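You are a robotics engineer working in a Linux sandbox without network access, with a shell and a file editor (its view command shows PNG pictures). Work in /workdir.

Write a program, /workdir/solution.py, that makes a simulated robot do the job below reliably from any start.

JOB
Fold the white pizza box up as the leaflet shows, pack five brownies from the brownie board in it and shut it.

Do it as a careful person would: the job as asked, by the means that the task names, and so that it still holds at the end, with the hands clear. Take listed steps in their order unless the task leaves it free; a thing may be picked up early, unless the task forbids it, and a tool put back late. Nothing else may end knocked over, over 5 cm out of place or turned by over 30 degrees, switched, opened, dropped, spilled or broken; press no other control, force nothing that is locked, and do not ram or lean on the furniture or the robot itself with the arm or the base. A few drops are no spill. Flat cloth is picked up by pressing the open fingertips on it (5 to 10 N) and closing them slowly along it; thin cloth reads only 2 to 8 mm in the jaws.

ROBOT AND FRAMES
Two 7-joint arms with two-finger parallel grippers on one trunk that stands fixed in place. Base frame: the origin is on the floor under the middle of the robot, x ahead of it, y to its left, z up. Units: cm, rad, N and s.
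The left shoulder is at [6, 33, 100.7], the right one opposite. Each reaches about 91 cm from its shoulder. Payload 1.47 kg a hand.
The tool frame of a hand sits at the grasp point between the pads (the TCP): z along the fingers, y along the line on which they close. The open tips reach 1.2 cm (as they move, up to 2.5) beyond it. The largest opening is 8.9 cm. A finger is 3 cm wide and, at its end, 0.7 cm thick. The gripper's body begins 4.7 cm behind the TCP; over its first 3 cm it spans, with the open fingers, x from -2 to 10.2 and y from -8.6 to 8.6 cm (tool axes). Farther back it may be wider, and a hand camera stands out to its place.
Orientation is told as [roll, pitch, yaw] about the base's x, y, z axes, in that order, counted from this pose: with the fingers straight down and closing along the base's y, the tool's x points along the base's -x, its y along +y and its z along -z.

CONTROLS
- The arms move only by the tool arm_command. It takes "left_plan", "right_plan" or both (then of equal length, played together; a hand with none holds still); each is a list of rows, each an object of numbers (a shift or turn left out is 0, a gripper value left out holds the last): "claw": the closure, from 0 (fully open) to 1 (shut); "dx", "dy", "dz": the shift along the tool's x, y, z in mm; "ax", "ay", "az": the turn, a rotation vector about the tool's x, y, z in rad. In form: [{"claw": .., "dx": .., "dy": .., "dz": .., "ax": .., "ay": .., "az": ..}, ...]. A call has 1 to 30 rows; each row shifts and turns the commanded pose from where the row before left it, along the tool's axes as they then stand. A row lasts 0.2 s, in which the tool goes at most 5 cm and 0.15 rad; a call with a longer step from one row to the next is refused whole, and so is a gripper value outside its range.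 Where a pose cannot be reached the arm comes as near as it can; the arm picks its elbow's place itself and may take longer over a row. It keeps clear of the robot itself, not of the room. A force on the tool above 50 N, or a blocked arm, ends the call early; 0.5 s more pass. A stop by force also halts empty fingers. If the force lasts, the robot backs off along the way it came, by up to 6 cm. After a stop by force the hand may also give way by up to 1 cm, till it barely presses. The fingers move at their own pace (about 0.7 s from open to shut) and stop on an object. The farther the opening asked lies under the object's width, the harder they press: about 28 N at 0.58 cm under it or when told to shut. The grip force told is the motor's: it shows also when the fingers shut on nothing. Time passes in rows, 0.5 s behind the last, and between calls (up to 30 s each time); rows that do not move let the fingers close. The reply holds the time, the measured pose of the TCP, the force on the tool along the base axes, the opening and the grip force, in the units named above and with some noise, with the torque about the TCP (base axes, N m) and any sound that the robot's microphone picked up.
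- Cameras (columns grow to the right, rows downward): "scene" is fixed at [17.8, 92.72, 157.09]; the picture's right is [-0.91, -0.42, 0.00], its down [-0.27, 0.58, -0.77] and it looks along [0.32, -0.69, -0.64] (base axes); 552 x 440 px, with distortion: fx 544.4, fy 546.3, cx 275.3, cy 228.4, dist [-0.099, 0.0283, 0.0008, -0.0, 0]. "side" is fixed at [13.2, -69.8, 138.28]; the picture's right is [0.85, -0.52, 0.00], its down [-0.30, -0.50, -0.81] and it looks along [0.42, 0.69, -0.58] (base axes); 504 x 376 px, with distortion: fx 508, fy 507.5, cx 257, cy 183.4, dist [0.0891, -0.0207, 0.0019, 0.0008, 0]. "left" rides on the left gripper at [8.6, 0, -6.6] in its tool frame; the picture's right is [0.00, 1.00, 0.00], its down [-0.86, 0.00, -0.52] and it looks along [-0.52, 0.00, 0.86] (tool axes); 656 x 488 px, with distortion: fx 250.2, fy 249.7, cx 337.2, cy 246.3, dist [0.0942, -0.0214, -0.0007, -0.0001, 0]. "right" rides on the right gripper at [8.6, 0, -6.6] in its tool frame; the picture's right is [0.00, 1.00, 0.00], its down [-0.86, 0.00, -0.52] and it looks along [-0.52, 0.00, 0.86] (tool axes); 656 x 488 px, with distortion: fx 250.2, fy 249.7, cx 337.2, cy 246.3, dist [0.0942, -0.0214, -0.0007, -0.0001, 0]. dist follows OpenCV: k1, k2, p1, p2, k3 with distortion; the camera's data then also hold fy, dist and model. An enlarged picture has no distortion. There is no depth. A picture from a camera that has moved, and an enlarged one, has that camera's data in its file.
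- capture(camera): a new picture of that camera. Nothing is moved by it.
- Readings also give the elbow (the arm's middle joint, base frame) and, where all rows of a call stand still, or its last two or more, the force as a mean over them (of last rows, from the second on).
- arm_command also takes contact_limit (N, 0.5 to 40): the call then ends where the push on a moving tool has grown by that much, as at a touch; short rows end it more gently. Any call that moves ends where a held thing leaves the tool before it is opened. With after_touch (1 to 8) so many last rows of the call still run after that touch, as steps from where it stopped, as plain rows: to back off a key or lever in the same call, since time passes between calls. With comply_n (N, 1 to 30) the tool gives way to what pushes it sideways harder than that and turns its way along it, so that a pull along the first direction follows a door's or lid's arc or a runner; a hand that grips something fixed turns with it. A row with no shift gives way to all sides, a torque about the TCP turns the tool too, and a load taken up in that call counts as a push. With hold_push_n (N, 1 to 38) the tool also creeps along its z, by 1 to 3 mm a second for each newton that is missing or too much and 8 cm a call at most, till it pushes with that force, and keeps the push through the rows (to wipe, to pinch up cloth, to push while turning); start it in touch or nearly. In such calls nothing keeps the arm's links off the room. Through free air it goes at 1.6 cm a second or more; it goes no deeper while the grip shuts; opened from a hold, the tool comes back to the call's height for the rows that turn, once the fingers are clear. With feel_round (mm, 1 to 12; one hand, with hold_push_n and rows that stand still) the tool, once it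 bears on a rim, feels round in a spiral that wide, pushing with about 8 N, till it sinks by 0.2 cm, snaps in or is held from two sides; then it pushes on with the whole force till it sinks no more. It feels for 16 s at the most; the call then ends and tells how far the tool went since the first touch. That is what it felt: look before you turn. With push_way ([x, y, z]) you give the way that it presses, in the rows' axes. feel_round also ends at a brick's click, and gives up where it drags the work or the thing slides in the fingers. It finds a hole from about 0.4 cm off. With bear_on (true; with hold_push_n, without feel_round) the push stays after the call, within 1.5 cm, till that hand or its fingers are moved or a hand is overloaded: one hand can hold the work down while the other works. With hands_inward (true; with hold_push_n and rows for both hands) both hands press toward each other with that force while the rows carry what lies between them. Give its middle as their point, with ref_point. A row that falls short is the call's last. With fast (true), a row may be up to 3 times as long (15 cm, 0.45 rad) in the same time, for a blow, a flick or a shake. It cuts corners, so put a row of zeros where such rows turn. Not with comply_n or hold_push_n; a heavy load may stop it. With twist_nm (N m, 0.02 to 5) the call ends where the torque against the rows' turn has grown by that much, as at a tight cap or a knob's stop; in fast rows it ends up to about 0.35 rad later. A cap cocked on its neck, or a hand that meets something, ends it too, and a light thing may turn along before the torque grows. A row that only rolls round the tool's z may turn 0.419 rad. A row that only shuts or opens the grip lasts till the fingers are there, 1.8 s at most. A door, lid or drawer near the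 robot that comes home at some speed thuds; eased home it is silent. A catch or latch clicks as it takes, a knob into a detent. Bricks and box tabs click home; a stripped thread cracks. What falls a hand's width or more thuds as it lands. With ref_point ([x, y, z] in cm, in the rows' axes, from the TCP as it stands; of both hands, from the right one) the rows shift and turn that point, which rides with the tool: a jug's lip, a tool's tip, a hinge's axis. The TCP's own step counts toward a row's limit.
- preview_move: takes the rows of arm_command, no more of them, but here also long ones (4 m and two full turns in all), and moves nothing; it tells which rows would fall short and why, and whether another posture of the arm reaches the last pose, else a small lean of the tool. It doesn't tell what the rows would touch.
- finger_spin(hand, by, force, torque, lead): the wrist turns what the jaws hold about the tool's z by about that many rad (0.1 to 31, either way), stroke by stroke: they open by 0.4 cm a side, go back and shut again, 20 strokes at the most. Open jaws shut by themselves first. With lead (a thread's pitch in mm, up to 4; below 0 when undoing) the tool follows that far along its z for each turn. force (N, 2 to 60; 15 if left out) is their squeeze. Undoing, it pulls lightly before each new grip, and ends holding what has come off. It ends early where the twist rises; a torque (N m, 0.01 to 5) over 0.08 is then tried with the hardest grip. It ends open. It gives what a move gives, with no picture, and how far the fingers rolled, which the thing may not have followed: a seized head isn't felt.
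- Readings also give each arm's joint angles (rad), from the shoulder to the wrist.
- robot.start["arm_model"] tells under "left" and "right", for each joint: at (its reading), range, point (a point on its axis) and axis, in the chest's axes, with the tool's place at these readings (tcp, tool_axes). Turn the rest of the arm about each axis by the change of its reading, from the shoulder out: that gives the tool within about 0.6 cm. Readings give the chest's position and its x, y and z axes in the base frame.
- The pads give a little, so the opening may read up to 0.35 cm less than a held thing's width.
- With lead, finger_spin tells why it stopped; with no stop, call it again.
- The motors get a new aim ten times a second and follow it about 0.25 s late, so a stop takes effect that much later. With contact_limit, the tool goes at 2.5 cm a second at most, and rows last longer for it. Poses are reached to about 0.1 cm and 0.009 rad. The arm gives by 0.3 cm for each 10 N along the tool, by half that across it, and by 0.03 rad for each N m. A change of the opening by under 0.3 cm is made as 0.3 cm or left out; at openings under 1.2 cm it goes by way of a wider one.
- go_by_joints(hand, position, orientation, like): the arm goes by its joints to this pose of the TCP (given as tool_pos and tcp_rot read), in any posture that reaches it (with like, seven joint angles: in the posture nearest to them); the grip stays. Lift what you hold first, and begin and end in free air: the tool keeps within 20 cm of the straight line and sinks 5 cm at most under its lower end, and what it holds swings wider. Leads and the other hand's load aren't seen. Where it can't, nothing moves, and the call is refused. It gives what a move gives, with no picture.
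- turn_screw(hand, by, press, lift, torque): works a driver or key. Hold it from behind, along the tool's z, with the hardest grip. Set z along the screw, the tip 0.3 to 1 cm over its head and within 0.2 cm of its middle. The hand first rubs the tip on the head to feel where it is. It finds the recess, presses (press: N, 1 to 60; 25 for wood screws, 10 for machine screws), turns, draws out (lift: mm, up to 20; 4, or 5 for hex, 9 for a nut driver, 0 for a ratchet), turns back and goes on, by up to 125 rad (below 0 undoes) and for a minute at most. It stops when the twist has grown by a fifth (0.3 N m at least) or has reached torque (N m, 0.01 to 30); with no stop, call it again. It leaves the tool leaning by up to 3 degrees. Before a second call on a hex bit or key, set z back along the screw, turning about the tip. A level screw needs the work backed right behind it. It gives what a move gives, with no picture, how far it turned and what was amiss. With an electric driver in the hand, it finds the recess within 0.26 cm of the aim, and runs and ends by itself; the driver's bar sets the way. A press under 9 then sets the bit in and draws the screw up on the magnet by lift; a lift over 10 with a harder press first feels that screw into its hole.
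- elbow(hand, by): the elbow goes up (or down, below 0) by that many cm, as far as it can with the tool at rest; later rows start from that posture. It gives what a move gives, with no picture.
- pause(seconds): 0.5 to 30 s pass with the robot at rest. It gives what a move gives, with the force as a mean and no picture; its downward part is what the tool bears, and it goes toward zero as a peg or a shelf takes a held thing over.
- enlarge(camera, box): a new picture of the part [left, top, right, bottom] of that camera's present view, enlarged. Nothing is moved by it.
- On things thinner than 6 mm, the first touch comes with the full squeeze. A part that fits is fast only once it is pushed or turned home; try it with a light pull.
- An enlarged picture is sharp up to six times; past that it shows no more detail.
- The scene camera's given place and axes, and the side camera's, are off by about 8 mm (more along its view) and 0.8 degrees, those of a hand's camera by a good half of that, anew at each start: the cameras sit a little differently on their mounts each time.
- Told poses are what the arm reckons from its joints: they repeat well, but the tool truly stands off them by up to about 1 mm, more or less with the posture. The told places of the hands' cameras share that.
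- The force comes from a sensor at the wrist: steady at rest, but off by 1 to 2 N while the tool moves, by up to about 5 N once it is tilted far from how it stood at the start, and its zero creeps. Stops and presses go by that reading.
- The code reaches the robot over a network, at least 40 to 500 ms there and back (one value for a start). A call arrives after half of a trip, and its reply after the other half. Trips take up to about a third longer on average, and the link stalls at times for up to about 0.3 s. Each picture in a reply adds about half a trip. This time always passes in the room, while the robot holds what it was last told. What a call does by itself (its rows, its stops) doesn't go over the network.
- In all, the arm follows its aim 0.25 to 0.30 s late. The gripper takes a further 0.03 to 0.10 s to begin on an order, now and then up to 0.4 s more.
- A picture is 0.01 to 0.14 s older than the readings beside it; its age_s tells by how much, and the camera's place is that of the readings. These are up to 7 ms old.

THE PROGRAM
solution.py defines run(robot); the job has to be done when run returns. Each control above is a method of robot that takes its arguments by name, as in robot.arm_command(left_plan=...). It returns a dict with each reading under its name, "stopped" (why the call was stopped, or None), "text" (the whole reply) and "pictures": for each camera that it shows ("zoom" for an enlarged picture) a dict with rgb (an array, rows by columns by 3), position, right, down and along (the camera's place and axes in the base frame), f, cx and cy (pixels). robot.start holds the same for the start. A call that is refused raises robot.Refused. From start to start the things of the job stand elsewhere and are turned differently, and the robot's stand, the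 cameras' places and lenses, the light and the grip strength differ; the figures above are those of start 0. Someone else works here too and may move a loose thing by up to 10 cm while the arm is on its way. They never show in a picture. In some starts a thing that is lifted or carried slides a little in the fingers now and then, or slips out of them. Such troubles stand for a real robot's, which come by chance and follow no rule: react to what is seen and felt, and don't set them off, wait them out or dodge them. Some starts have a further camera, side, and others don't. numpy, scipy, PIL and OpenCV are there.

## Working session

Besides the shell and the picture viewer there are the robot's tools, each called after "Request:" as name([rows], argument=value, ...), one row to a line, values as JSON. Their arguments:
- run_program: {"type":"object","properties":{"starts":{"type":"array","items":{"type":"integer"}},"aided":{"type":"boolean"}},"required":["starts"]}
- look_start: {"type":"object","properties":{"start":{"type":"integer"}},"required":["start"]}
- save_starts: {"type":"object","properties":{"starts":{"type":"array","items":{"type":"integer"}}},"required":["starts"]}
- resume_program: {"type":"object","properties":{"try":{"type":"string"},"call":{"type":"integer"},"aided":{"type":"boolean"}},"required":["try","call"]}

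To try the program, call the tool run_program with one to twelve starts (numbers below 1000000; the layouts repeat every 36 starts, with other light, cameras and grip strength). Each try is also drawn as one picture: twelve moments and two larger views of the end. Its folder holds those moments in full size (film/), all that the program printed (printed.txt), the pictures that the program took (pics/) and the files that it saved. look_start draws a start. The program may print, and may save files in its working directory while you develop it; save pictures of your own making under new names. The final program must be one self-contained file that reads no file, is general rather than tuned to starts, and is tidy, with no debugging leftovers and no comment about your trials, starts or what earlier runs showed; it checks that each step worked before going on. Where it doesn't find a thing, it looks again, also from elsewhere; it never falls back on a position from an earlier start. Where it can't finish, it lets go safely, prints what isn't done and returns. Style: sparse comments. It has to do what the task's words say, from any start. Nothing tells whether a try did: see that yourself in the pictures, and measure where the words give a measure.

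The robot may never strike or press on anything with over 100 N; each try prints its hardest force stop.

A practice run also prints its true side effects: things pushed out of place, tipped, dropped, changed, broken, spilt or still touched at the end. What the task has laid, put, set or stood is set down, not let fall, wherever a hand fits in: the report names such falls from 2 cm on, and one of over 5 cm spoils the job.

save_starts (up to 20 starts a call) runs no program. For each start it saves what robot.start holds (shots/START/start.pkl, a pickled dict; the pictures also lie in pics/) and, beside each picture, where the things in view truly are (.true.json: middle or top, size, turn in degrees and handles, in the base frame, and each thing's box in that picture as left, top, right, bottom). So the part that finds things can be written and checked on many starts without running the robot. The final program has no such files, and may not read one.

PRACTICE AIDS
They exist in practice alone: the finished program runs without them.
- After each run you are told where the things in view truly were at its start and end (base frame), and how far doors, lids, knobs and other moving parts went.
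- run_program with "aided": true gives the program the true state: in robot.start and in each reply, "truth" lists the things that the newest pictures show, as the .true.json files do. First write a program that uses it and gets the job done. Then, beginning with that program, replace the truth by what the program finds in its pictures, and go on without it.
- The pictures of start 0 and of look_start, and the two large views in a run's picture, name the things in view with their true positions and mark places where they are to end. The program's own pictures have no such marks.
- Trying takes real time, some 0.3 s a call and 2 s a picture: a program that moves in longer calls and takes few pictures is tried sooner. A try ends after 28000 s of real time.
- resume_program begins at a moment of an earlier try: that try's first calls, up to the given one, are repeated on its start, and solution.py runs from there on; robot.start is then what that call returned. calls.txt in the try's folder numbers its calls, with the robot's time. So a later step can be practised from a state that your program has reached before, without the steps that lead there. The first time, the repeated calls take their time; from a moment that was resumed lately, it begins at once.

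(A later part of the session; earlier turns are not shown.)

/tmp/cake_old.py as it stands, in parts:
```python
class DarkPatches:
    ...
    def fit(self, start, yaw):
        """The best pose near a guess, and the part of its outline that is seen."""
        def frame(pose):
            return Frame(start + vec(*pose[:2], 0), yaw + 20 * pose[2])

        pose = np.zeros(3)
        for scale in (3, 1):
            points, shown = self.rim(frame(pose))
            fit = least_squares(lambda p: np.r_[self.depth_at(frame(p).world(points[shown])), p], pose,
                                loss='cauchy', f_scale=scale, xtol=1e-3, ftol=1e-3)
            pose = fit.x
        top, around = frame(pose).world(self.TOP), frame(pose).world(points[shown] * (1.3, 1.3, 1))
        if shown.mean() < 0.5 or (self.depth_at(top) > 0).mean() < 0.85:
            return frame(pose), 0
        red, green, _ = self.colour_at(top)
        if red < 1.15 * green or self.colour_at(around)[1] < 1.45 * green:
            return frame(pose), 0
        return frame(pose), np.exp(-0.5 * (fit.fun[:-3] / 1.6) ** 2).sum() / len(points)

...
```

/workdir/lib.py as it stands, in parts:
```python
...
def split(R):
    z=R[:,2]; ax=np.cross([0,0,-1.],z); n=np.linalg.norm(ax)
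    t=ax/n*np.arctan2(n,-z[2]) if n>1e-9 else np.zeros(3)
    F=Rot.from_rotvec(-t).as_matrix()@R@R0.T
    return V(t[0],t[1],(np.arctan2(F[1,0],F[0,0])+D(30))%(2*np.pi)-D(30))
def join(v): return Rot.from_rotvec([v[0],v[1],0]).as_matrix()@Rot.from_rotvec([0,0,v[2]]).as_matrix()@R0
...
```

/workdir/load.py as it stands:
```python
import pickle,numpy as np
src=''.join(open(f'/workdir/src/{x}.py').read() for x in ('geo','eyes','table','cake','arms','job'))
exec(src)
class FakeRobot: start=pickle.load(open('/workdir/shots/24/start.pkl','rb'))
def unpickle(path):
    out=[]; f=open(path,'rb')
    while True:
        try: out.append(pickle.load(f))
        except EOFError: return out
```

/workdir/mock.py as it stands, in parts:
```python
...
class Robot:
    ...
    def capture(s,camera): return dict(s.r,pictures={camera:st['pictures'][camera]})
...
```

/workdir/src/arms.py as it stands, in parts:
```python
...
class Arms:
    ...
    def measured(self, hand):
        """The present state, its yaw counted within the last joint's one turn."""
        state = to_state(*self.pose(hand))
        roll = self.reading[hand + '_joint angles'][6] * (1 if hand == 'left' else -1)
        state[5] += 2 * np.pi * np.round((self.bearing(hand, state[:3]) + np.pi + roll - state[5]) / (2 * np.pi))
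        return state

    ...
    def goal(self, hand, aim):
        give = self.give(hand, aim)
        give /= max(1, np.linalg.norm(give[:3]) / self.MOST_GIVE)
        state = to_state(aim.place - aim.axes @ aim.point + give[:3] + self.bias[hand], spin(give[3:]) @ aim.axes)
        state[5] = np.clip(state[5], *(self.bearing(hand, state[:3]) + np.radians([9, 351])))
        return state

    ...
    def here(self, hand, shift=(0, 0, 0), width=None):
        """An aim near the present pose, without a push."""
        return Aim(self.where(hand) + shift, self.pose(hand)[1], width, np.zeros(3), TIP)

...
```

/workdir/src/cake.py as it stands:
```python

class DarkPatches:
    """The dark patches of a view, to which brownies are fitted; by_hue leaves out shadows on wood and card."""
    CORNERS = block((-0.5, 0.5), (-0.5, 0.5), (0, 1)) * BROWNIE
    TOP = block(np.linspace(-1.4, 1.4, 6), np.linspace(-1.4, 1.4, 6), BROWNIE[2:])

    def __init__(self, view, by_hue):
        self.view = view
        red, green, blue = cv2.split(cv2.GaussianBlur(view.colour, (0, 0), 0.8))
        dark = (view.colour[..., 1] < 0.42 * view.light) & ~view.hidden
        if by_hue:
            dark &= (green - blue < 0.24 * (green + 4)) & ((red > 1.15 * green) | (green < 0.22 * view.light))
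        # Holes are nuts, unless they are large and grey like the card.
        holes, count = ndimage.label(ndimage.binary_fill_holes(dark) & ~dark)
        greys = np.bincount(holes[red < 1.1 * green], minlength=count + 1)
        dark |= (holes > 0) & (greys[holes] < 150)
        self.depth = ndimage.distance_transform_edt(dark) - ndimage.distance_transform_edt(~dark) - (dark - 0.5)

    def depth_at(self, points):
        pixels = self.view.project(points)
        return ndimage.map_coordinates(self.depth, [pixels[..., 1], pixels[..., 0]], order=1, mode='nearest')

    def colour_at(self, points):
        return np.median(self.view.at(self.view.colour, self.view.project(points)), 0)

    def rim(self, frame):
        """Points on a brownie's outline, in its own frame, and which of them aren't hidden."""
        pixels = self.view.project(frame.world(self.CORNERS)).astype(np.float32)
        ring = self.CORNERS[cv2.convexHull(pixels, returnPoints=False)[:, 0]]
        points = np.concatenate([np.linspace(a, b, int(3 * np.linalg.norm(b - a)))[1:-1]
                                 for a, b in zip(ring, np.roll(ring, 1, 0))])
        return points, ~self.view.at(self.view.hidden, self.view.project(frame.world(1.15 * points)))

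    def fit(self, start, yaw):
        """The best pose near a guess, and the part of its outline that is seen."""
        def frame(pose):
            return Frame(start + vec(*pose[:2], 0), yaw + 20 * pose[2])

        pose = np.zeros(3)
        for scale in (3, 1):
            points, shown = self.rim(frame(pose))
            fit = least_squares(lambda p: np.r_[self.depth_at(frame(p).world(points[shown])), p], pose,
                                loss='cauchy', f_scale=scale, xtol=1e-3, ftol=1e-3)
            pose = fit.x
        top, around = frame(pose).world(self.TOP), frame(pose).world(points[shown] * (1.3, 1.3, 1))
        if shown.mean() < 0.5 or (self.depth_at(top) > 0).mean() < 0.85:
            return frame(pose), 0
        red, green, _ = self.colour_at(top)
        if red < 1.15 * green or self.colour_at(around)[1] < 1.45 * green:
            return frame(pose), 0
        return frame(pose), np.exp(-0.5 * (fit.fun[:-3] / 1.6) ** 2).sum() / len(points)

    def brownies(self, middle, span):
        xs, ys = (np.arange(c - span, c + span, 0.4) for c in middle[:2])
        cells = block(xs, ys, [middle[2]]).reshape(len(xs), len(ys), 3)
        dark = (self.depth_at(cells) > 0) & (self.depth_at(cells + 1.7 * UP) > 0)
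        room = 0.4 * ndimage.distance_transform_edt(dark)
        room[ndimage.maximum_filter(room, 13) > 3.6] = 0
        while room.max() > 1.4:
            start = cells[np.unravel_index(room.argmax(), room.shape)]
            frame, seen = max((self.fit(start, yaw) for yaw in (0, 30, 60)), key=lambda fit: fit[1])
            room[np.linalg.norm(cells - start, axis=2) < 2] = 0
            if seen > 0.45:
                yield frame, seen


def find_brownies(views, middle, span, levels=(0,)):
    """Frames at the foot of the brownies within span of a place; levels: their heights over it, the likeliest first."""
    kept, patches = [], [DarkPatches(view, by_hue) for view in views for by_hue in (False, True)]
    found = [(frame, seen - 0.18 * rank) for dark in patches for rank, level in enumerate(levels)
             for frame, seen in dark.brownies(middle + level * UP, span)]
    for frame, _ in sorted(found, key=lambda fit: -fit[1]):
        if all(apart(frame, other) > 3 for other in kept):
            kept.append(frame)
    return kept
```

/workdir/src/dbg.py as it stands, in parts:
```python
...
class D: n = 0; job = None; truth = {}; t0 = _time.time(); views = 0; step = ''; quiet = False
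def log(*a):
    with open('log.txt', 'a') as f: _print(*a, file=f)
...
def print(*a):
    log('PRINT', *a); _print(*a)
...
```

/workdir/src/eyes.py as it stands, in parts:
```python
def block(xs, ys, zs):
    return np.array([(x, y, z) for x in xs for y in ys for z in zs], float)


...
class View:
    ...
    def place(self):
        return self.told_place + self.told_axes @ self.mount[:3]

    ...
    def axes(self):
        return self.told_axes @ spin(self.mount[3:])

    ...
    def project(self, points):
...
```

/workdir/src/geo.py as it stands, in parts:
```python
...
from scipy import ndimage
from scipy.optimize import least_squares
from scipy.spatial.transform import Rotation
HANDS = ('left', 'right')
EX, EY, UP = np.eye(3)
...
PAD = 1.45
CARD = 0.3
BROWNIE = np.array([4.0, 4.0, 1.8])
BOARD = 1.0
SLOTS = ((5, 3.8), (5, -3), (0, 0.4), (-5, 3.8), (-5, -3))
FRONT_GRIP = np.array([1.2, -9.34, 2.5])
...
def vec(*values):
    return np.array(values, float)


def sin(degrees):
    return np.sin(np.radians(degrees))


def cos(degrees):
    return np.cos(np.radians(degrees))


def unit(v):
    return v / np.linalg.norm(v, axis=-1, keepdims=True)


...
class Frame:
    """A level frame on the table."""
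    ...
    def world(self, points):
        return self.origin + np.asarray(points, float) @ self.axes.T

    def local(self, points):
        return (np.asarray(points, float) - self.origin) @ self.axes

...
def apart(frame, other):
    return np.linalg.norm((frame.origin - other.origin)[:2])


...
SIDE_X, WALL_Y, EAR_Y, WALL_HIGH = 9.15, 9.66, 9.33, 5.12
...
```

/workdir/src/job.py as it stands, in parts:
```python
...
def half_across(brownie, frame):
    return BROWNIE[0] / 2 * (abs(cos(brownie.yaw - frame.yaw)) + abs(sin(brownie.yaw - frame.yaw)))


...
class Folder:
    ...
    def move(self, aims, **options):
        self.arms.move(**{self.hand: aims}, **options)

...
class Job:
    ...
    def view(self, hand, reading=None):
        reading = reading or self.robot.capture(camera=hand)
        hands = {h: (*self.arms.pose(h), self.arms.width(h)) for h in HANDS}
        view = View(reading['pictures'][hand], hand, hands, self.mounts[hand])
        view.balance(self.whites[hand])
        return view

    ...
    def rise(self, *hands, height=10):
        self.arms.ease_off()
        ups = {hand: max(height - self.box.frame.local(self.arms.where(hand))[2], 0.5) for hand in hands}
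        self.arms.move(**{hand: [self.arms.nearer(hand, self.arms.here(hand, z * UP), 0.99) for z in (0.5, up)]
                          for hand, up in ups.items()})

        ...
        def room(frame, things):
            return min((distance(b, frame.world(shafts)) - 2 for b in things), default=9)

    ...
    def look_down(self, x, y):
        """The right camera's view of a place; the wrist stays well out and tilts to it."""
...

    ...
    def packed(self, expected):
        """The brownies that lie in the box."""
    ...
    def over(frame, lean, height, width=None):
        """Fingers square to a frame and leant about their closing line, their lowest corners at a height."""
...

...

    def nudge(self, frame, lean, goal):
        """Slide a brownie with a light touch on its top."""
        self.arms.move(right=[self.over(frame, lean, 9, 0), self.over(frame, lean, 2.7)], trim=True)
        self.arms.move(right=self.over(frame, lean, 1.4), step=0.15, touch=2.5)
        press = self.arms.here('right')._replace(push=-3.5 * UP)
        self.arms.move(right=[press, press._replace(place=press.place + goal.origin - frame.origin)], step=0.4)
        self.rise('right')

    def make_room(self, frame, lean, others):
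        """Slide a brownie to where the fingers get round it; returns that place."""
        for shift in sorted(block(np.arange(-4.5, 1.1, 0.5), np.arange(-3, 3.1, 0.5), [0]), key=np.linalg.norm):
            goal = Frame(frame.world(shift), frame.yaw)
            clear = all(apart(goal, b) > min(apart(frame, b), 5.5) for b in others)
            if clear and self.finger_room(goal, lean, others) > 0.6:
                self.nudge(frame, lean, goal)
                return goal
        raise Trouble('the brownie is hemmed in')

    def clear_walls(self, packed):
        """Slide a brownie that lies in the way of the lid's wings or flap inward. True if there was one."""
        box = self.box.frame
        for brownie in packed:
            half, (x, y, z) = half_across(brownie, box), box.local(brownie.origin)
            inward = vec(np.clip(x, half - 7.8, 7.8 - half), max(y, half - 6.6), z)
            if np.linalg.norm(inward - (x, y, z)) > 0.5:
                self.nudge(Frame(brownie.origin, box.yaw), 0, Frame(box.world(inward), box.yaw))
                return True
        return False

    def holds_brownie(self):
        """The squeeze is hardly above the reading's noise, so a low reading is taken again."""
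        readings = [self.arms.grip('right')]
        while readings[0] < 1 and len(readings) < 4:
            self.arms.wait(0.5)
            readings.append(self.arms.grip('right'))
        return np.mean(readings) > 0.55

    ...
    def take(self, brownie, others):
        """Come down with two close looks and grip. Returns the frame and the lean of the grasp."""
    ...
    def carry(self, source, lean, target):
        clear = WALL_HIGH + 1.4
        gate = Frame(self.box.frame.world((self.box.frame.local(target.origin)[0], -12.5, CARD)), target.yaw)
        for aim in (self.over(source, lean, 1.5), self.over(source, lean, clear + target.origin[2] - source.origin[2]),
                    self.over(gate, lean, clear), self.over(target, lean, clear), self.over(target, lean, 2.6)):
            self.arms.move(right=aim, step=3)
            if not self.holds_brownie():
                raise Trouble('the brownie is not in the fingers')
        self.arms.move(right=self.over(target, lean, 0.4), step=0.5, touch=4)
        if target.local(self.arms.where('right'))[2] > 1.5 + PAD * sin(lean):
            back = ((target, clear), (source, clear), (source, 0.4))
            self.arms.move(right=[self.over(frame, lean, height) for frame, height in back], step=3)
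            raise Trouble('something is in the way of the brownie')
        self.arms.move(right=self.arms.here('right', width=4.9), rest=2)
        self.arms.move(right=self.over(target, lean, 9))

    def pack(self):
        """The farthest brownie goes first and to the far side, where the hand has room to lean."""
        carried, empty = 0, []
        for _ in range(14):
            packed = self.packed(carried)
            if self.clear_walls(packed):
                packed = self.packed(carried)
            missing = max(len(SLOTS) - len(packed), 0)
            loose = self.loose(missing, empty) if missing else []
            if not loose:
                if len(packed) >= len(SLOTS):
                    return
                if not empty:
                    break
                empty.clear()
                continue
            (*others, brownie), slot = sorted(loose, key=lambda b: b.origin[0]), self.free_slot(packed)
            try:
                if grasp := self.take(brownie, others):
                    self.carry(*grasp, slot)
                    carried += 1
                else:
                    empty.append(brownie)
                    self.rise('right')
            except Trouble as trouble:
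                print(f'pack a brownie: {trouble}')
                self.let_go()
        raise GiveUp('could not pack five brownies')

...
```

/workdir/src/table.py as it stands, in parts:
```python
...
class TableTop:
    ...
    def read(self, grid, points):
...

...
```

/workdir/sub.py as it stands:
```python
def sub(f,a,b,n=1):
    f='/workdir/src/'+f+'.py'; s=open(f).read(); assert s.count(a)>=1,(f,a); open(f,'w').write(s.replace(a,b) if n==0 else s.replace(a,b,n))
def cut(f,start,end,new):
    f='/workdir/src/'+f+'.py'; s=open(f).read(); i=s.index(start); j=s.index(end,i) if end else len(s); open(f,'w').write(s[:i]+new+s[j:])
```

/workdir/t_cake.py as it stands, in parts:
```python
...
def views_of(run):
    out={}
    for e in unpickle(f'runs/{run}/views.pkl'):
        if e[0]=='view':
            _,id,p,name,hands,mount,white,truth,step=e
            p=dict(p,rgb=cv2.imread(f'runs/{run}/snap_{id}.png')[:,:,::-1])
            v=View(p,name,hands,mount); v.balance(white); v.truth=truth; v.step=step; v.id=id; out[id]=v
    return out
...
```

```bash
cd /workdir && cat > /tmp/t.py <<'EOF'
import sys,os; sys.path.insert(0,'/workdir'); os.chdir('/workdir')
from t_cake import *
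import load
src=open('src/cake.py').read(); vs=[]
for lim in ('0.12','0.0'):
    d={**vars(load)}; exec(src.replace('0.22 * view.light',lim+' * view.light'),d); vs.append(d['DarkPatches'])
for run in '080_start70 081_start101 081_start103 081_start106 081_start109 090_start114 090_start124 090_start126 090_start130 090_start111'.split():
    E=list(unpickle(f'runs/{run}/views.pkl')); F=[e for e in E if e[0]=='follow' and 'pack' in e[4] and len(e[1])==1]
    V=views_of(run); e=F[-1]; v=V[e[1][0]]; o=e[2][0]; s=run
    for DP in [DarkPatches]+vs:
        fs=sorted([x for x in DP(v,1).brownies(o+CARD*UP,11)],key=lambda x:-x[1]); k=[]
        for f,seen in fs:
            if all(apart(f,g)>3 for g,_ in k): k.append((f,seen))
        s+=' | '+' '.join(f'{x:.2f}' for _,x in k)
    print(s,flush=True)
EOF
python3 /tmp/t.py
```

```text
080_start70 | 0.93 0.86 0.70 0.58 | 0.90 0.88 0.73 0.55 | 0.88 0.87 0.73 0.56
081_start101 | 0.84 0.81 0.76 0.74 0.66 | 0.81 0.81 0.79 0.78 0.75 | 0.92 0.88 0.80 0.75 0.66
081_start103 | 0.90 0.74 0.72 0.70 0.63 | 0.87 0.82 0.80 0.79 0.76 | 0.81 0.78 0.75 0.74 0.68
081_start106 | 0.92 0.82 0.82 0.77 | 0.94 0.91 0.91 0.91 | 0.96 0.94 0.91 0.91
081_start109 | 0.90 0.89 0.81 0.81 | 0.93 0.91 0.89 0.84 0.77 | 0.91 0.91 0.90 0.83 0.77
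090_start114 | 0.82 0.82 0.82 0.71 0.65 | 0.90 0.79 0.73 0.61 | 0.92 0.86 0.78 0.74 0.60
090_start124 | 0.90 0.88 0.87 0.83 | 0.94 0.90 0.88 0.79 | 0.94 0.89 0.88 0.79
090_start126 | 0.89 0.83 0.78 0.77 0.73 | 0.94 0.93 0.91 0.86 0.86 | 0.94 0.93 0.92 0.86 0.84
090_start130 | 0.86 0.83 0.80 0.75 0.67 | 0.92 0.90 0.88 0.87 0.80 | 0.93 0.91 0.88 0.87 0.75
090_start111 | 0.94 0.92 0.87 0.86 0.78 | 0.92 0.82 0.82 0.81 0.71 | 0.82 0.82 0.80 0.71 0.70
```

```bash
cd /workdir && cat > /tmp/t.py <<'EOF'
import sys,os; sys.path.insert(0,'/workdir'); os.chdir('/workdir')
from t_cake import *
rows=[]
for run in '081_start106 090_start124 080_start70'.split():
    E=list(unpickle(f'runs/{run}/views.pkl')); F=[e for e in E if e[0]=='follow' and 'pack' in e[4] and len(e[1])==1]
    V=views_of(run); e=F[-1]; i=e[1][0]; v=V[i]; o=e[2][0]
    for h in (0,1):
        P=DarkPatches(v,h)
        for sl in SLOTS:
            f,seen=P.fit(o+vec(*sl,CARD),0); pts,sh=P.rim(f); top=f.world(P.TOP); ar=f.world(pts[sh]*(1.3,1.3,1)); r,g,b=P.colour_at(top)
            print(run,h,sl,(f.origin-o).round(1)[:2],f'seen {seen:.2f} shown {sh.mean():.2f} top {(P.depth_at(top)>0).mean():.2f} r/g {r/g:.2f} around {P.colour_at(ar)[1]/g:.2f}') if sl[0]<0 else 0
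    c=v.project(o[None])[0].astype(int); sl=(slice(max(c[1]-110,0),c[1]+110),slice(c[0]-110,c[0]+110))
    im=cv2.imread(f'runs/{run}/snap_{i}.png')[sl]
    ms=[cv2.cvtColor(((DarkPatches(v,h).depth>0)*200+v.hidden*50).astype(np.uint8),cv2.COLOR_GRAY2BGR)[sl] for h in (0,1)]
    rows.append(cv2.resize(np.hstack([im]+ms),(990,330),interpolation=cv2.INTER_NEAREST))
cv2.imwrite('/tmp/a.png',np.vstack(rows))
EOF
python3 /tmp/t.py
```

```text
081_start106 0 (-5, 3.8) [-4.8  3.6] seen 0.55 shown 1.00 top 1.00 r/g 1.39 around 1.59
081_start106 0 (-5, -3) [-5.  -2.9] seen 0.66 shown 1.00 top 1.00 r/g 1.50 around 1.92
081_start106 1 (-5, 3.8) [-5.3  4. ] seen 0.00 shown 1.00 top 1.00 r/g 1.40 around 1.44
081_start106 1 (-5, -3) [-5.4 -2.9] seen 0.77 shown 1.00 top 1.00 r/g 1.49 around 1.84
090_start124 0 (-5, 3.8) [-4.9  3.7] seen 0.59 shown 1.00 top 1.00 r/g 1.35 around 1.63
090_start124 0 (-5, -3) [-5.  -2.8] seen 0.65 shown 1.00 top 1.00 r/g 1.44 around 1.59
090_start124 1 (-5, 3.8) [-5.6  4. ] seen 0.00 shown 1.00 top 1.00 r/g 1.39 around 1.39
090_start124 1 (-5, -3) [-5.6 -2.8] seen 0.88 shown 1.00 top 1.00 r/g 1.43 around 1.53
080_start70 0 (-5, 3.8) [-4.5  3.7] seen 0.00 shown 1.00 top 1.00 r/g 1.34 around 1.42
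080_start70 0 (-5, -3) [-5.1 -2.9] seen 0.00 shown 1.00 top 0.50 r/g 1.07 around 1.04
080_start70 1 (-5, 3.8) [-5.1  3.8] seen 0.00 shown 1.00 top 1.00 r/g 1.32 around 1.16
080_start70 1 (-5, -3) [-6.  -2.9] seen 0.00 shown 1.00 top 0.28 r/g 1.08 around 0.71
```

View /tmp/a.png

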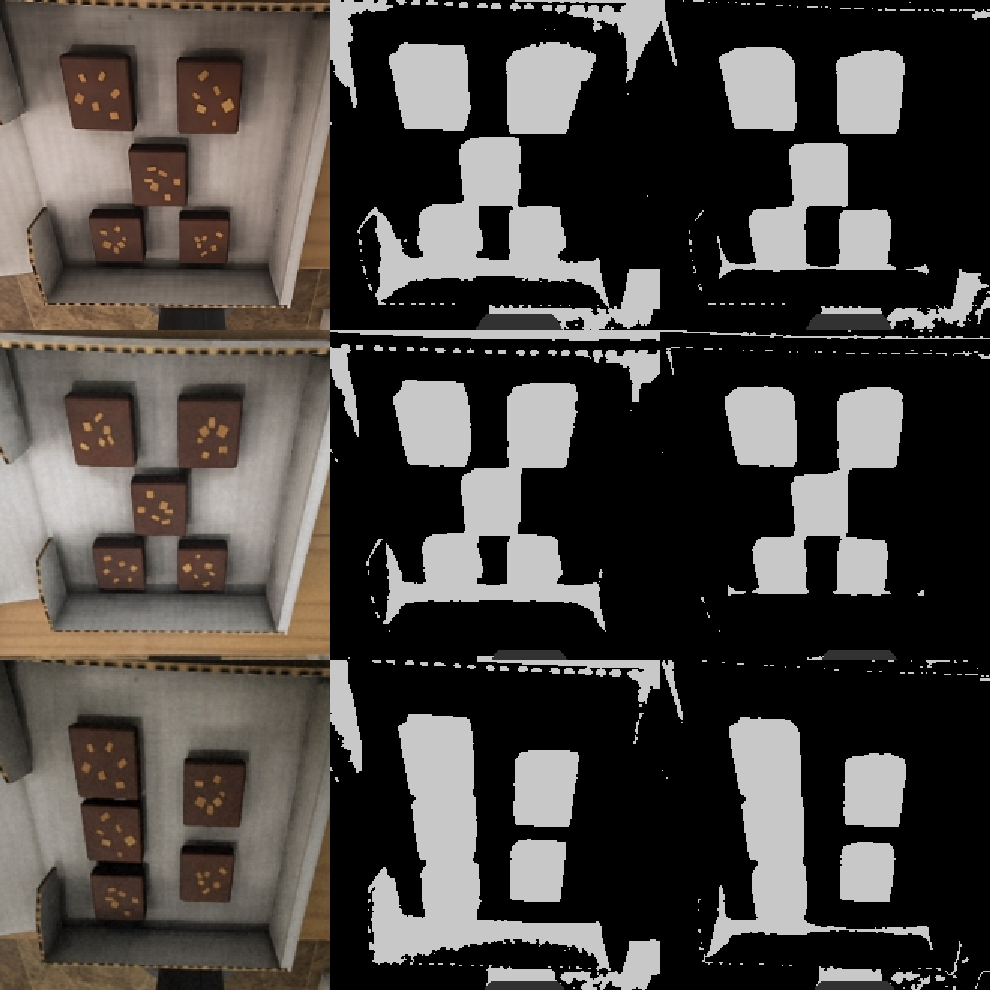

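```bash
cd /workdir && cat > /tmp/e.py <<'EOF'
import sys; sys.path.insert(0,'/workdir')
from sub import *
sub('cake',"""        red, green, _ = self.colour_at(top)
        if red < 1.15 * green or self.colour_at(around)[1] < 1.45 * green:
            return frame(pose), 0
""","""        (red, green, _), beside = self.colour_at(top), self.colour_at(around)
        stands_out = beside[1] > 1.45 * green or (beside[1] > green and 1.2 * beside[0] * green < red * beside[1])
        if red < 1.15 * green or not stands_out:
            return frame(pose), 0
""")
EOF
python3 /tmp/e.py; cat > t_fp2.py <<'EOF'
# all pack views: finds of the new code that the old one did not have, and the other way round
import os
from t_cake import *
import load
old={**vars(load)}; exec(open('/tmp/cake_old.py').read(),old)
for run in sorted(os.path.basename(d) for p in sys.argv[1:] for d in glob.glob(f'runs/{p}*')):
    E=list(unpickle(f'runs/{run}/views.pkl')); F=[e for e in E if e[0]=='follow' and 'pack' in e[4] and len(e[1])==1]
    if not F: continue
    V=views_of(run); o=F[-1][2][0]; inbox={e[1][0] for e in F}; s=run; n=0
    for i,v in V.items():
        if 'pack' not in v.step or v.name!='right': continue
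        args=(o+CARD*UP,11) if i in inbox else (vec(62,-28,o[2]+1),30)
        A,B=(f([v],*args) for f in (old['find_brownies'],find_brownies))
        if i not in inbox: A,B=([b for b in X if np.abs(b.origin-o)[:2].max()>10] for X in (A,B))
        n+=len(B)
        for sign,X,Y in (('+',B,A),('-',A,B)):
            for b in X:
                if all(apart(b,c)>1 for c in Y): s+=f" {sign}{i}{'B' if i in inbox else ''}{(b.origin-(o if i in inbox else 0)).round(1)[:2]}"
    print(s,n,flush=True)
EOF
(python3 t_fp2.py 081 > /tmp/o1.txt & python3 t_fp2.py 090 > /tmp/o2.txt; wait); cat /tmp/o1.txt /tmp/o2.txt
```

```text
081_start100 47
081_start101 +335rB[-5.   3.7] 51
081_start102 58
081_start103 49
081_start104 52
081_start105 52
081_start106 +340rB[-5.3  4. ] 52
081_start107 59
081_start108 59
081_start109 +347rB[-5.6  3.7] 50
081_start110 +361r[ 65.2 -44.1] +388rB[-5.5  3.8] 83
081_start112 54
090_start111 52
090_start114 +355rB[-5.   3.7] 50
090_start115 +343rB[-4.8  3.7] 57
090_start117 48
090_start118 51
090_start119 45
090_start121 53
090_start124 +372rB[-5.6  4. ] 56
090_start125 52
090_start126 49
090_start129 50
090_start130 +355rB[-5.1  3.6] 55
```

```bash
cd /workdir && for f in runs/0[6-9]*/log.txt; do grep -B6 "not in the fingers" $f | grep -q brownie && { echo $f; grep -B7 "brownie is not in the fingers" $f | grep '^\[' | sed -E 's/ E[lr]\[.*//; s/l\([^)]*\) F\([^)]*\) w0.00 //; s/; the comm.*//' | cut -c1-130 | tail -5; }; done
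```

```text
runs/065_start13/log.txt
[340] 587 r(11.90 -23.87 1.34) F(1 -0 1) w3.68 g1.6  
[341] 588 r(11.78 -23.81 2.45) F(-0 0 -0) w3.68 g1.3  
[342] 589 r(11.81 -23.80 6.83) F(-0 -0 -0) w3.68 g1.3  
[343] 591 r(2.66 -8.72 6.74) F(-0 -0 -0) w3.61  stopped in row 7 (right hand): the held thing left the tool
[344] 593 r(-5.28 3.91 7.09) F(0 0 0) w3.61  
runs/070_start31/log.txt
[312] 576 r(5.30 -40.70 7.12) F(-0 -0 0) w6.01  
[314] 578 r(5.10 -40.82 3.53) F(-0 -0 0) w6.01  
[315] 579 r(5.08 -40.80 1.30) F(0 0 0) w6.01  
[316] 581 r(5.08 -40.81 1.30) F(0 0 -0) w3.59  
[317] 582 r(5.13 -40.76 2.45) F(0 0 -0) w3.59  
runs/076_start38/log.txt
[319] 583 r(13.22 -38.63 1.42) F(0 -0 1) w3.60 g2.3  
[320] 584 r(13.19 -38.59 2.57) F(-0 -0 -0) w3.60 g1.9  
[321] 585 r(13.18 -38.62 6.84) F(-0 -0 -1) w3.60 g1.5  
[322] 589 r(-3.01 -2.96 6.64) F(0 -0 0) w3.52  stopped in row 14 (right hand): the held thing left the tool
[323] 590 r(-3.04 -2.86 6.82) F(0 -0 0) w3.52  
runs/077_start66/log.txt
[401] 693 r(-4.96 -26.03 3.70) F(-0 0 0) w5.98  
[403] 696 r(-4.91 -26.07 1.37) F(-0 -0 0) w5.98  
[404] 698 r(-4.95 -25.97 1.39) F(0 0 0) w3.60 g2.4  
[405] 701 r(1.05 -9.69 6.82) F(0 -0 -1) w3.60 g2.5  
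[406] 702 r(0.96 -9.68 6.85) F(0 0 -0) w5.00  
runs/078_start66/log.txt
[350] 631 r(-2.59 -19.05 3.67) F(-1 -0 -0) w5.98  
[352] 634 r(-2.57 -18.98 1.30) F(0 0 0) w5.98  
[353] 636 r(-2.61 -18.99 1.43) F(1 0 1) w3.60 g2.1  
[354] 639 r(-6.61 -6.22 6.83) F(1 0 0) w3.60 g2.0  
[355] 640 r(-6.63 -6.23 6.82) F(1 0 0) w5.00  
runs/079_start66/log.txt
[489] 893 r(0.88 -13.76 2.50) F(-0 -0 -0) w3.60 g2.0  
[490] 894 r(0.97 -13.75 6.85) F(0 -0 -0) w3.60 g2.1  
[491] 897 r(6.22 -12.41 6.79) F(-0 -0 -0) w3.60 g1.8  
[492] 898 r(6.22 -4.40 6.82) F(-0 0 0) w3.53  stopped in row 3 (right hand): the held thing left the tool
[493] 900 r(6.18 4.97 6.82) F(0 1 0) w3.53  
runs/080_start92/log.txt
[351] 726 r(14.47 -36.74 1.40) F(0 0 -0) w3.60 g2.3  
[352] 727 r(14.44 -36.70 2.51) F(-0 -0 -1) w3.60 g2.0  
[353] 728 r(14.43 -36.79 6.83) F(-0 -0 -1) w3.60 g1.8  
[354] 731 r(-1.23 -15.18 6.90) F(0 -1 -0) w3.54  stopped in row 10 (right hand): the held thing left the tool
[355] 733 r(-3.07 -12.62 6.90) F(0 -0 -0) w3.54  
runs/081_start103/log.txt
[317] 571 r(11.91 -29.86 2.47) F(0 -0 -1) w3.59 g1.9  
[318] 573 r(12.01 -29.80 6.86) F(0 -0 0) w3.59 g1.9  
[319] 575 r(0.08 -12.42 6.81) F(0 -0 -0) w3.59 g1.2  
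[320] 577 r(0.06 0.51 6.81) F(0 -0 0) w3.51  stopped in row 5 (right hand): the held thing left the tool
[321] 579 r(0.12 0.35 6.99) F(0 -0 -0) w3.51  
runs/081_start110/log.txt
[312] 610 r(13.34 -38.87 3.70) F(0 -0 0) w6.02  
[314] 613 r(13.38 -38.96 1.32) F(0 0 0) w6.02  
[315] 615 r(13.37 -38.98 1.35) F(0 0 1) w3.58 g1.8  
[316] 616 r(13.34 -39.03 2.48) F(-0 0 -0) w3.58 g1.7  
[317] 618 r(13.38 -38.93 6.85) F(0 0 0) w4.19  
runs/090_start117/log.txt
[253] 467 r(3.85 -34.59 2.49) F(0 -0 -0) w3.60 g2.0  
[254] 468 r(3.86 -34.55 6.86) F(0 -0 -0) w3.60 g2.0  
[255] 471 r(5.04 -12.68 6.78) F(0 0 -0) w3.60 g1.7  
[256] 473 r(5.06 3.68 6.80) F(0 -0 -0) w3.52  stopped in row 6 (right hand): the held thing left the tool
[257] 475 r(5.05 3.71 6.81) F(0 0 -0) w3.52  
runs/090_start121/log.txt
[364] 644 r(8.79 -26.08 1.40) F(0 0 1) w3.60 g2.3  
[365] 645 r(8.73 -26.05 2.39) F(-0 -0 -1) w3.60 g2.0  
[366] 646 r(8.68 -26.07 6.81) F(-0 -0 -0) w3.60 g2.1  
[367] 648 r(-1.95 -15.39 6.85) F(-0 0 0) w3.53  stopped in row 6 (right hand): the held thing left the tool
[368] 649 r(-5.08 -12.42 6.85) F(0 -0 0) w3.53  
```

```bash
cd /workdir && grep -n "import" src/geo.py && cat > /tmp/e.py <<'EOF'
import sys; sys.path.insert(0,'/workdir')
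from sub import *
sub('geo',"from scipy.optimize import least_squares","from scipy.optimize import least_squares, linear_sum_assignment")
cut('job',"    def clear_walls(self, packed):","    def holds_brownie(self):",'''    def tidy(self, packed):
        """Slide a brownie that lies askew in the box, in the way of the lid or of the next ones, to its place."""
        box = self.box.frame
        slots = [Frame(box.world((*slot, CARD)), box.yaw) for slot in SLOTS]
        gaps = np.reshape([apart(brownie, slot) for brownie in packed for slot in slots], (-1, len(slots)))
        for i, k in zip(*linear_sum_assignment(gaps)):
            if gaps[i, k] > 0.6 and gaps[i, k] + half_across(packed[i], box) > 3.3:
                self.nudge(Frame(packed[i].origin, box.yaw), 0, slots[k])
                return True
        return False

''')
sub('job',"if self.clear_walls(packed):","if self.tidy(packed):")
sub('job',"""        gate = Frame(self.box.frame.world((self.box.frame.local(target.origin)[0], -12.5, CARD)), target.yaw)
        for aim in (self.over(source, lean, 1.5), self.over(source, lean, clear + target.origin[2] - source.origin[2]),
                    self.over(gate, lean, clear), self.over(target, lean, clear), self.over(target, lean, 2.6)):
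            self.arms.move(right=aim, step=3)
""","""        x = self.box.frame.local(target.origin)[0]
        outside, inside = (Frame(self.box.frame.world((x, y, CARD)), target.yaw) for y in (-12.5, -4))
        for frame, height in ((source, 1.5), (source, clear + target.origin[2] - source.origin[2]), (outside, clear),
                              (inside, clear), (target, 2.8)):
            self.arms.move(right=self.over(frame, lean, height), step=3)
""")
sub('job',"""                if len(packed) >= len(SLOTS):
                    return
""","""                if max(len(packed), carried) >= len(SLOTS):
                    return
""")
EOF
python3 /tmp/e.py; cat sub.py; grep -n "def apart" -A3 src/geo.py; grep -n "^WALL_HIGH\|^FRONT_GRIP\|^WALL_Y\|^SIDE_X\|^CARD\|^PAD\|^TIP" src/geo.py; grep "^== 14" runs/090_start117/log.txt runs/090_start114/log.txt
```

```text
2:import re
3:from typing import NamedTuple
5:import cv2
6:import numpy as np
7:from scipy import ndimage
8:from scipy.optimize import least_squares
9:from scipy.spatial.transform import Rotation
def sub(f,a,b,n=1):
    f='/workdir/src/'+f+'.py'; s=open(f).read(); assert s.count(a)>=1,(f,a); open(f,'w').write(s.replace(a,b) if n==0 else s.replace(a,b,n))
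def cut(f,start,end,new):
    f='/workdir/src/'+f+'.py'; s=open(f).read(); i=s.index(start); j=s.index(end,i) if end else len(s); open(f,'w').write(s[:i]+new+s[j:])
96:def apart(frame, other):
97-    return np.linalg.norm((frame.origin - other.origin)[:2])
98-
99-
15:TIP = np.array([0, 0, 2.5])
16:PAD = 1.45
17:CARD = 0.3
21:FRONT_GRIP = np.array([1.2, -9.34, 2.5])
101:SIDE_X, WALL_Y, EAR_Y, WALL_HIGH = 9.15, 9.66, 9.33, 5.12
runs/090_start117/log.txt:== 14 pack five brownies call 239 robot 449s real 956s
runs/090_start114/log.txt:== 14 pack five brownies call 248 robot 456s real 990s
```

```bash
cd /workdir && cat > src/patch.py <<'EOF'

DROPS = [(5.5, -7.6), (5.5, -11), (0, -8.3), (-5.5, -9.2), (0, -10.2)]
def carry(s, source, lean, target):
    clear = WALL_HIGH + 1.4; x, y = DROPS.pop(0)
    f = Frame(s.box.frame.world((x, y, CARD)), target.yaw); g = Frame(s.box.frame.world((x, -13, CARD)), target.yaw)
    s.arms.move(right=[s.over(source, lean, 1.5), s.over(source, lean, clear), s.over(g, lean, clear), s.over(f, lean, clear)], step=3)
    s.arms.move(right=s.arms.here('right', width=5.5), rest=5)
    s.arms.move(right=s.over(f, lean, 13))
    log('TRUE', [(s.box.frame.local(np.array(t['centre'])).round(1).tolist(), t['yaw'], t['size']) for t in s.robot.capture(camera='right')['truth'] if t['name'] == 'brownie'])
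def pack(s):
    for _ in range(5):
        loose = [b for b in s.loose(len(DROPS)) if s.box.frame.local(b.origin)[1] < -19]
        *others, b = sorted(loose, key=lambda b: b.origin[0])
        carry(s, *s.take(b, others), s.box.frame)
    for spot in ((3, -2, 0), (-3, 4, 0), (8, -7, 0), (0, -12, 0), (0, -20, 0)):
        v = s.look_down(*s.box.frame.world(spot)[:2]); find_brownies([v], s.box.frame.origin + CARD * UP, 16)
    raise SystemExit
Job.pack = pack
EOF
./M from=090_start117:14
```

```text
resume 090_start117 call 239
Tue Dec 29 13:10:28 2026
```

Request:
resume_program(try="090_start117", call=239, aided=true)

```text
start 117: the program ran to its end; ended at 535 s after 62 calls; force stops 0; side effects: brownie was let fall 5 cm into its place; brownie was let fall 4 cm into its place; picture: runs/091_start117/film.png
truly, at the start (base frame, cm): white pizza box middle [55.3, 4.7, 74.1], turned 23.0 degrees; brownie middle [45.3, -33.9, 75.9], turned -174.0 degrees; white pizza box inside top [55.2, 4.9, 74.3], turned 23.0 degrees; brownie middle [49.5, -42.1, 75.9], turned -177.0 degrees; brownie middle [44.8, -25.4, 75.9], turned -171.0 degrees; brownie middle [52.2, -25.0, 75.9], turned -179.0 degrees; brownie middle [52.7, -33.4, 75.9], turned 180.0 degrees; white pizza box left side middle [44.5, 0.1, 74.1], turned to 0.0 degrees (shut 90.0, open 0.0); white pizza box left back ear middle [39.8, 11.3, 74.1], turned to 0.0 degrees (shut 90.0, open 0.0); white pizza box back wall middle [50.5, 16.0, 74.1], turned to -0.0 degrees (shut 90.0, open 0.0); white pizza box left front ear middle [49.4, -11.1, 74.1], turned to -0.0 degrees (shut 90.0, open 0.0); white pizza box front wall middle [60.1, -6.5, 74.1], turned to -0.0 degrees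 (shut 90.0, open 0.0); white pizza box left lid wing middle [35.9, 22.8, 74.1], turned to 0.0 degrees (shut 90.0, open 0.0); white pizza box right side middle [66.1, 9.4, 74.1], turned to 0.0 degrees (shut 90.0, open 0.0); white pizza box wall top middle [61.3, -9.1, 74.1], turned to -0.0 degrees (shut 90.0, open 0.0); white pizza box lid middle [45.9, 26.7, 74.1], turned to -0.0 degrees (shut 90.0, open 0.0)
truly, at the end (base frame, cm): white pizza box middle [48.9, 1.1, 74.1], turned 0.0 degrees; brownie middle [54.2, -6.0, 76.3], turned -179.0 degrees; white pizza box inside top [48.9, 1.2, 74.3], turned 0.0 degrees; brownie middle [48.5, -10.7, 74.9], turned 180.0 degrees; brownie middle [42.8, -15.8, 74.9], turned -177.0 degrees; brownie middle [44.8, -25.4, 75.9], turned -171.0 degrees; brownie middle [45.3, -33.9, 75.9], turned -174.0 degrees; white pizza box right lid wing middle [57.5, 24.2, 80.3], turned to 92.9 degrees (shut 90.0, open 0.0); white pizza box lid middle [48.9, 24.4, 78.3], turned to -1.2 degrees (shut 90.0, open 0.0); white pizza box left lid wing middle [40.4, 24.2, 80.3], turned to 94.9 degrees (shut 90.0, open 0.0); white pizza box right back ear middle [55.2, 10.4, 76.7], turned to 89.5 degrees (shut 90.0, open 0.0); white pizza box lid flap middle [48.9, 34.1, 82.8], turned to 48.5 degrees (shut 90.0, open 0.0); white pizza box back wall middle [48.9, 13.2, 74.9], turned to 17.6 degrees (shut 90.0, open 0.0); white pizza box left back ear middle [42.6, 10.4, 76.8], turned to 90.5 degrees (shut 90.0, open 0.0); white pizza box right side middle [58.1, 1.1, 76.7], turned to 89.6 degrees (shut 90.0, open 0.0); brownie board middle [49.0, -33.7, 74.5], turned -177.0 degrees
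truly, parts that move: white pizza box left side turns from 90 (shut) to 0 (open) degrees: 0 at the start, 0 to 142.1 on the way, 88.9 at the end; white pizza box left back ear turns from 90 (shut) to 0 (open) degrees: 0 at the start, -16.4 to 156.5 on the way, 90.5 at the end; white pizza box back wall turns from 90 (shut) to 0 (open) degrees: -0 at the start, -0.6 to 17.6 on the way, 17.6 at the end; white pizza box left front ear turns from 90 (shut) to 0 (open) degrees: -0 at the start, -16.4 to 150.5 on the way, 89.6 at the end; white pizza box front wall turns from 90 (shut) to 0 (open) degrees: -0 at the start, -0.1 to 90.6 on the way, 89.5 at the end; white pizza box left lid wing turns from 90 (shut) to 0 (open) degrees: 0 at the start, 0 to 162.3 on the way, 94.9 at the end; white pizza box right side turns from 90 (shut) to 0 (open) degrees: 0 at the start, 0 to 139.2 on the way, 89.6 at the end; white pizza box wall top turns from 90 (shut) to 0 (open) degrees: -0 at the start, -0 to 97.1 on the way, 81.6 at the end
```

```bash
cd /workdir && grep "TRUE\|PRINT" runs/091*/log.txt | cut -c1-420; tail -12 runs/091*/log.txt | cut -c1-200; python3 - <<'EOF'
import cv2,glob,numpy as np
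fs=sorted(glob.glob('/workdir/runs/091*/snap_*'))[-5:]; print(fs)
ims=[cv2.imread(f)[20:400,100:560] for f in (fs[0],fs[1],fs[3],fs[4])]
cv2.imwrite('/tmp/a.png',np.vstack([np.hstack(ims[:2]),np.hstack(ims[2:])]))
EOF
```

```text
TRUE [([5.3, -7.0, 2.3], -179.0, [4.0, 4.0, 1.8]), ([0.7, -43.1, 1.9], -177.0, [4.0, 4.0, 1.8]), ([-4.1, -26.4, 1.9], -171.0, [4.0, 4.0, 1.8]), ([3.3, -26.0, 1.9], -179.0, [4.0, 4.0, 1.8]), ([-3.6, -34.9, 1.9], -174.0, [4.0, 4.0, 1.8])]
TRUE [([5.3, -7.0, 2.3], -179.0, [4.0, 4.0, 1.8]), ([3.6, -23.6, 1.9], -179.0, [4.0, 4.0, 1.8]), ([-4.1, -26.4, 1.9], -171.0, [4.0, 4.0, 1.8]), ([-3.6, -34.9, 1.9], -174.0, [4.0, 4.0, 1.8]), ([0.7, -43.1, 1.9], -177.0, [4.0, 4.0, 1.8])]
TRUE [([5.3, -7.0, 2.3], -179.0, [4.0, 4.0, 1.8]), ([-0.4, -11.7, 0.9], 180.0, [4.0, 4.0, 1.8]), ([-4.1, -26.4, 1.9], -171.0, [4.0, 4.0, 1.8]), ([-3.6, -34.9, 1.9], -174.0, [4.0, 4.0, 1.8]), ([0.7, -43.1, 1.9], -177.0, [4.0, 4.0, 1.8])]
TRUE [([5.3, -7.0, 2.3], -179.0, [4.0, 4.0, 1.8]), ([-0.4, -11.7, 0.9], 180.0, [4.0, 4.0, 1.8]), ([-6.1, -16.8, 0.9], -177.0, [4.0, 4.0, 1.8]), ([-4.1, -26.4, 1.9], -171.0, [4.0, 4.0, 1.8]), ([-3.6, -34.9, 1.9], -174.0, [4.0, 4.0, 1.8])]
PRINT CRASH Traceback (most recent call last):
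  File "solution.py", line 1614, in run
    step()
    ~~~~^^
  File "solution.py", line 1733, in go
    D.step = name; save_state(s, i); log(f'== {i} {name} call {D.n} robot {s.arms.reading["time"]:.0f}s real {_time.time()-D.t0:.0f}s'); step()
                                                                                                                                         ~~~~^^
  File "solution.py", line 1755, in pack
    *others, b = sorted(loose, key=lambda b: b.origin[0])
    ^^^^^^^^^^
ValueError: not enough values to unpack (expected at least 1, got 0)

== end call 301 robot 535s real 783s
['/workdir/runs/091_start117/snap_279r.png', '/workdir/runs/091_start117/snap_288r.png', '/workdir/runs/091_start117/snap_291r.png', '/workdir/runs/091_start117/snap_293r.png', '/workdir/runs/091_start117/snap_301r.png']
```

View /tmp/a.png

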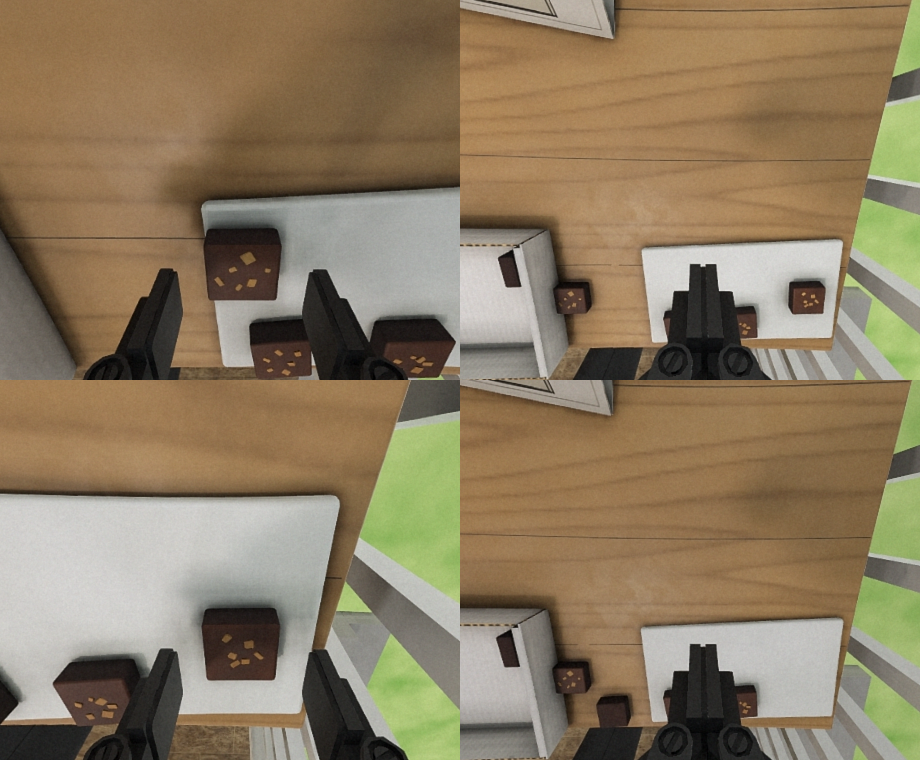

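```bash
cd /workdir && cat > /tmp/e.py <<'EOF'
import sys; sys.path.insert(0,'/workdir')
from sub import *
sub('geo',"BROWNIE = np.array([4.0, 4.0, 1.8])\n","BROWNIE = np.array([4.0, 4.0, 1.8])\nON_EDGE = BROWNIE[[0, 2, 1]]\n")
sub('cake','''    CORNERS = block((-0.5, 0.5), (-0.5, 0.5), (0, 1)) * BROWNIE
    TOP = block(np.linspace(-1.4, 1.4, 6), np.linspace(-1.4, 1.4, 6), BROWNIE[2:])

    def __init__(self, view, by_hue):
        self.view = view
''','''    CORNERS = block((-0.5, 0.5), (-0.5, 0.5), (0, 1))
    TOP = block(np.linspace(-0.35, 0.35, 6), np.linspace(-0.35, 0.35, 6), [1])

    def __init__(self, view, by_hue, size):
        self.view, self.size = view, size
''')
sub('cake','''        pixels = self.view.project(frame.world(self.CORNERS)).astype(np.float32)
        ring = self.CORNERS[cv2.convexHull(pixels, returnPoints=False)[:, 0]]
''','''        pixels = self.view.project(frame.world(self.CORNERS * self.size)).astype(np.float32)
        ring = self.CORNERS[cv2.convexHull(pixels, returnPoints=False)[:, 0]] * self.size
''')
sub('cake',"frame(pose).world(self.TOP),","frame(pose).world(self.TOP * self.size),")
sub('cake',"self.depth_at(cells + 1.7 * UP)","self.depth_at(cells + (self.size[2] - 0.1) * UP)")
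sub('cake',"""        while room.max() > 1.4:
""","""        yaws = range(0, 90 if self.size[0] == self.size[1] else 180, 30)
        while room.max() > 0.35 * self.size[1]:
""")
sub('cake',"for yaw in (0, 30, 60))","for yaw in yaws)")
sub('cake',"levels=(0,)):","levels=(0,), size=BROWNIE):")
sub('cake',"DarkPatches(view, by_hue) for","DarkPatches(view, by_hue, size) for")
cut('job',"    def nudge(self","    def make_room(",'''    def nudge(self, frame, lean, goal):
        """Slide a brownie with a light touch on its top; the top of one on its edge rises as it topples."""
        self.arms.move(right=[self.over(frame, lean, 9, 0), self.over(frame, lean, 4.7)], trim=True)
        self.arms.move(right=self.over(frame, lean, 1.4), step=0.15, touch=2.5)
        press, way = self.arms.here('right')._replace(push=-3.5 * UP), goal.origin - frame.origin
        if frame.local(press.place)[2] > 3 + PAD * sin(lean):
            way = 2.6 * unit(way) + 0.3 * UP
        self.arms.move(right=[press, press._replace(place=press.place + way)], step=0.4)
        self.rise('right')

    def topple(self, lying):
        """Lay down a brownie that has landed on its edge by the front wall. True if there was one."""
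        box = self.box.frame
        views = [self.look_down(*box.world((0, y, 0))[:2]) for y in (-1, -17)]
        for brownie in find_brownies(views, box.world((0, -9, CARD / 2)), 12, size=ON_EDGE):
            if all(apart(brownie, other) > 2.8 for other in lying):
                away = brownie.axes[:, 1]
                away = away * np.sign(away @ (brownie.origin - box.world(FRONT_GRIP)) * (0, 1, 0) @ box.axes.T)
                self.nudge(Frame(brownie.origin + 0.3 * away, box.yaw), 0, Frame(brownie.origin + 3 * away))
                return True
        return False

''')
sub('job',"""                away = brownie.axes[:, 1]
                away = away * np.sign(away @ (brownie.origin - box.world(FRONT_GRIP)) * (0, 1, 0) @ box.axes.T)
""","""                side = box.local(brownie.origin)[1] - FRONT_GRIP[1]
                away = brownie.axes[:, 1] * np.copysign(1, side * cos(brownie.yaw - box.yaw))
""")
sub('job',"""            loose = self.loose(missing, empty) if missing else []
""","""            loose = self.loose(missing, empty) if missing else []
            if carried + len(loose) < len(SLOTS) and len(loose) < missing and self.topple(packed + loose):
                continue
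""")
EOF
python3 /tmp/e.py; cat > src/patch.py <<'EOF'

_pack = Job.pack
def pack(s):
    s.arms.state = {h: s.arms.measured(h) for h in HANDS}; D.n = 301
    _pack(s)
Job.pack = pack
_nudge = Job.nudge
def nudge(s, *a):
    _nudge(s, *a)
    log('TRUE', [(s.box.frame.local(np.array(t['centre'])).round(1).tolist(), t['yaw']) for t in s.robot.capture(camera='right')['truth'] if t['name'] == 'brownie'])
Job.nudge = nudge
EOF
cat > /tmp/t.py <<'EOF'
import sys,os; sys.path.insert(0,'/workdir'); os.chdir('/workdir')
from t_cake import *
V=views_of('091_start117'); o=vec(48.9,1.1,74)
for i,v in list(V.items())[-8:]:
    for size in (BROWNIE,ON_EDGE):
        print(i,size[2],[((f.origin-o).round(1)[:2].tolist(),round(f.yaw),round(s,2)) for h in (0,1) for f,s in DarkPatches(v,h,size).brownies(o+vec(0,-9,.15),12)])
EOF
python3 /tmp/t.py | sed 's/np.float64//g'; ./M from=091_start117:14; tail -2 runs/091_start117/calls.txt | cut -c1-100
```

```text
272r 1.8 []
272r 4.0 []
274r 1.8 []
274r 4.0 []
277r 1.8 []
277r 4.0 []
279r 1.8 []
279r 4.0 []
288r 1.8 [([0.2, -12.3], -2, (0.52)), ([-0.2, -12.1], 4, (0.81))]
288r 4.0 [([0.5, -12.9], 19, (0.64))]
291r 1.8 []
291r 4.0 []
293r 1.8 []
293r 4.0 []
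301r 1.8 [([0.2, -12.3], 3, (0.48)), ([-5.5, -17.2], 3, (0.64)), ([-5.8, -17.1], 4, (0.65)), ([-0.1, -12.1], -1, (0.83))]
301r 4.0 [([-4.4, -17.6], 88, (0.53)), ([1.0, -13.1], 63, (0.46))]
resume 091_start117 call 239
Tue Dec 29 13:26:26 2026
300 535.2 s arm_command
301 535.3 s capture
```

```bash
cd /workdir && cat > /tmp/e.py <<'EOF'
import sys; sys.path.insert(0,'/workdir')
from sub import *
sub('job',"if carried + len(loose) < len(SLOTS) and len(loose) < missing and self.topple(packed + loose):","if max(len(packed), carried) + len(loose) < len(SLOTS) and self.topple(packed + loose):")
EOF
python3 /tmp/e.py; ./M from=091_start117:14
```

```text
resume 091_start117 call 239
Tue Dec 29 13:26:42 2026
```

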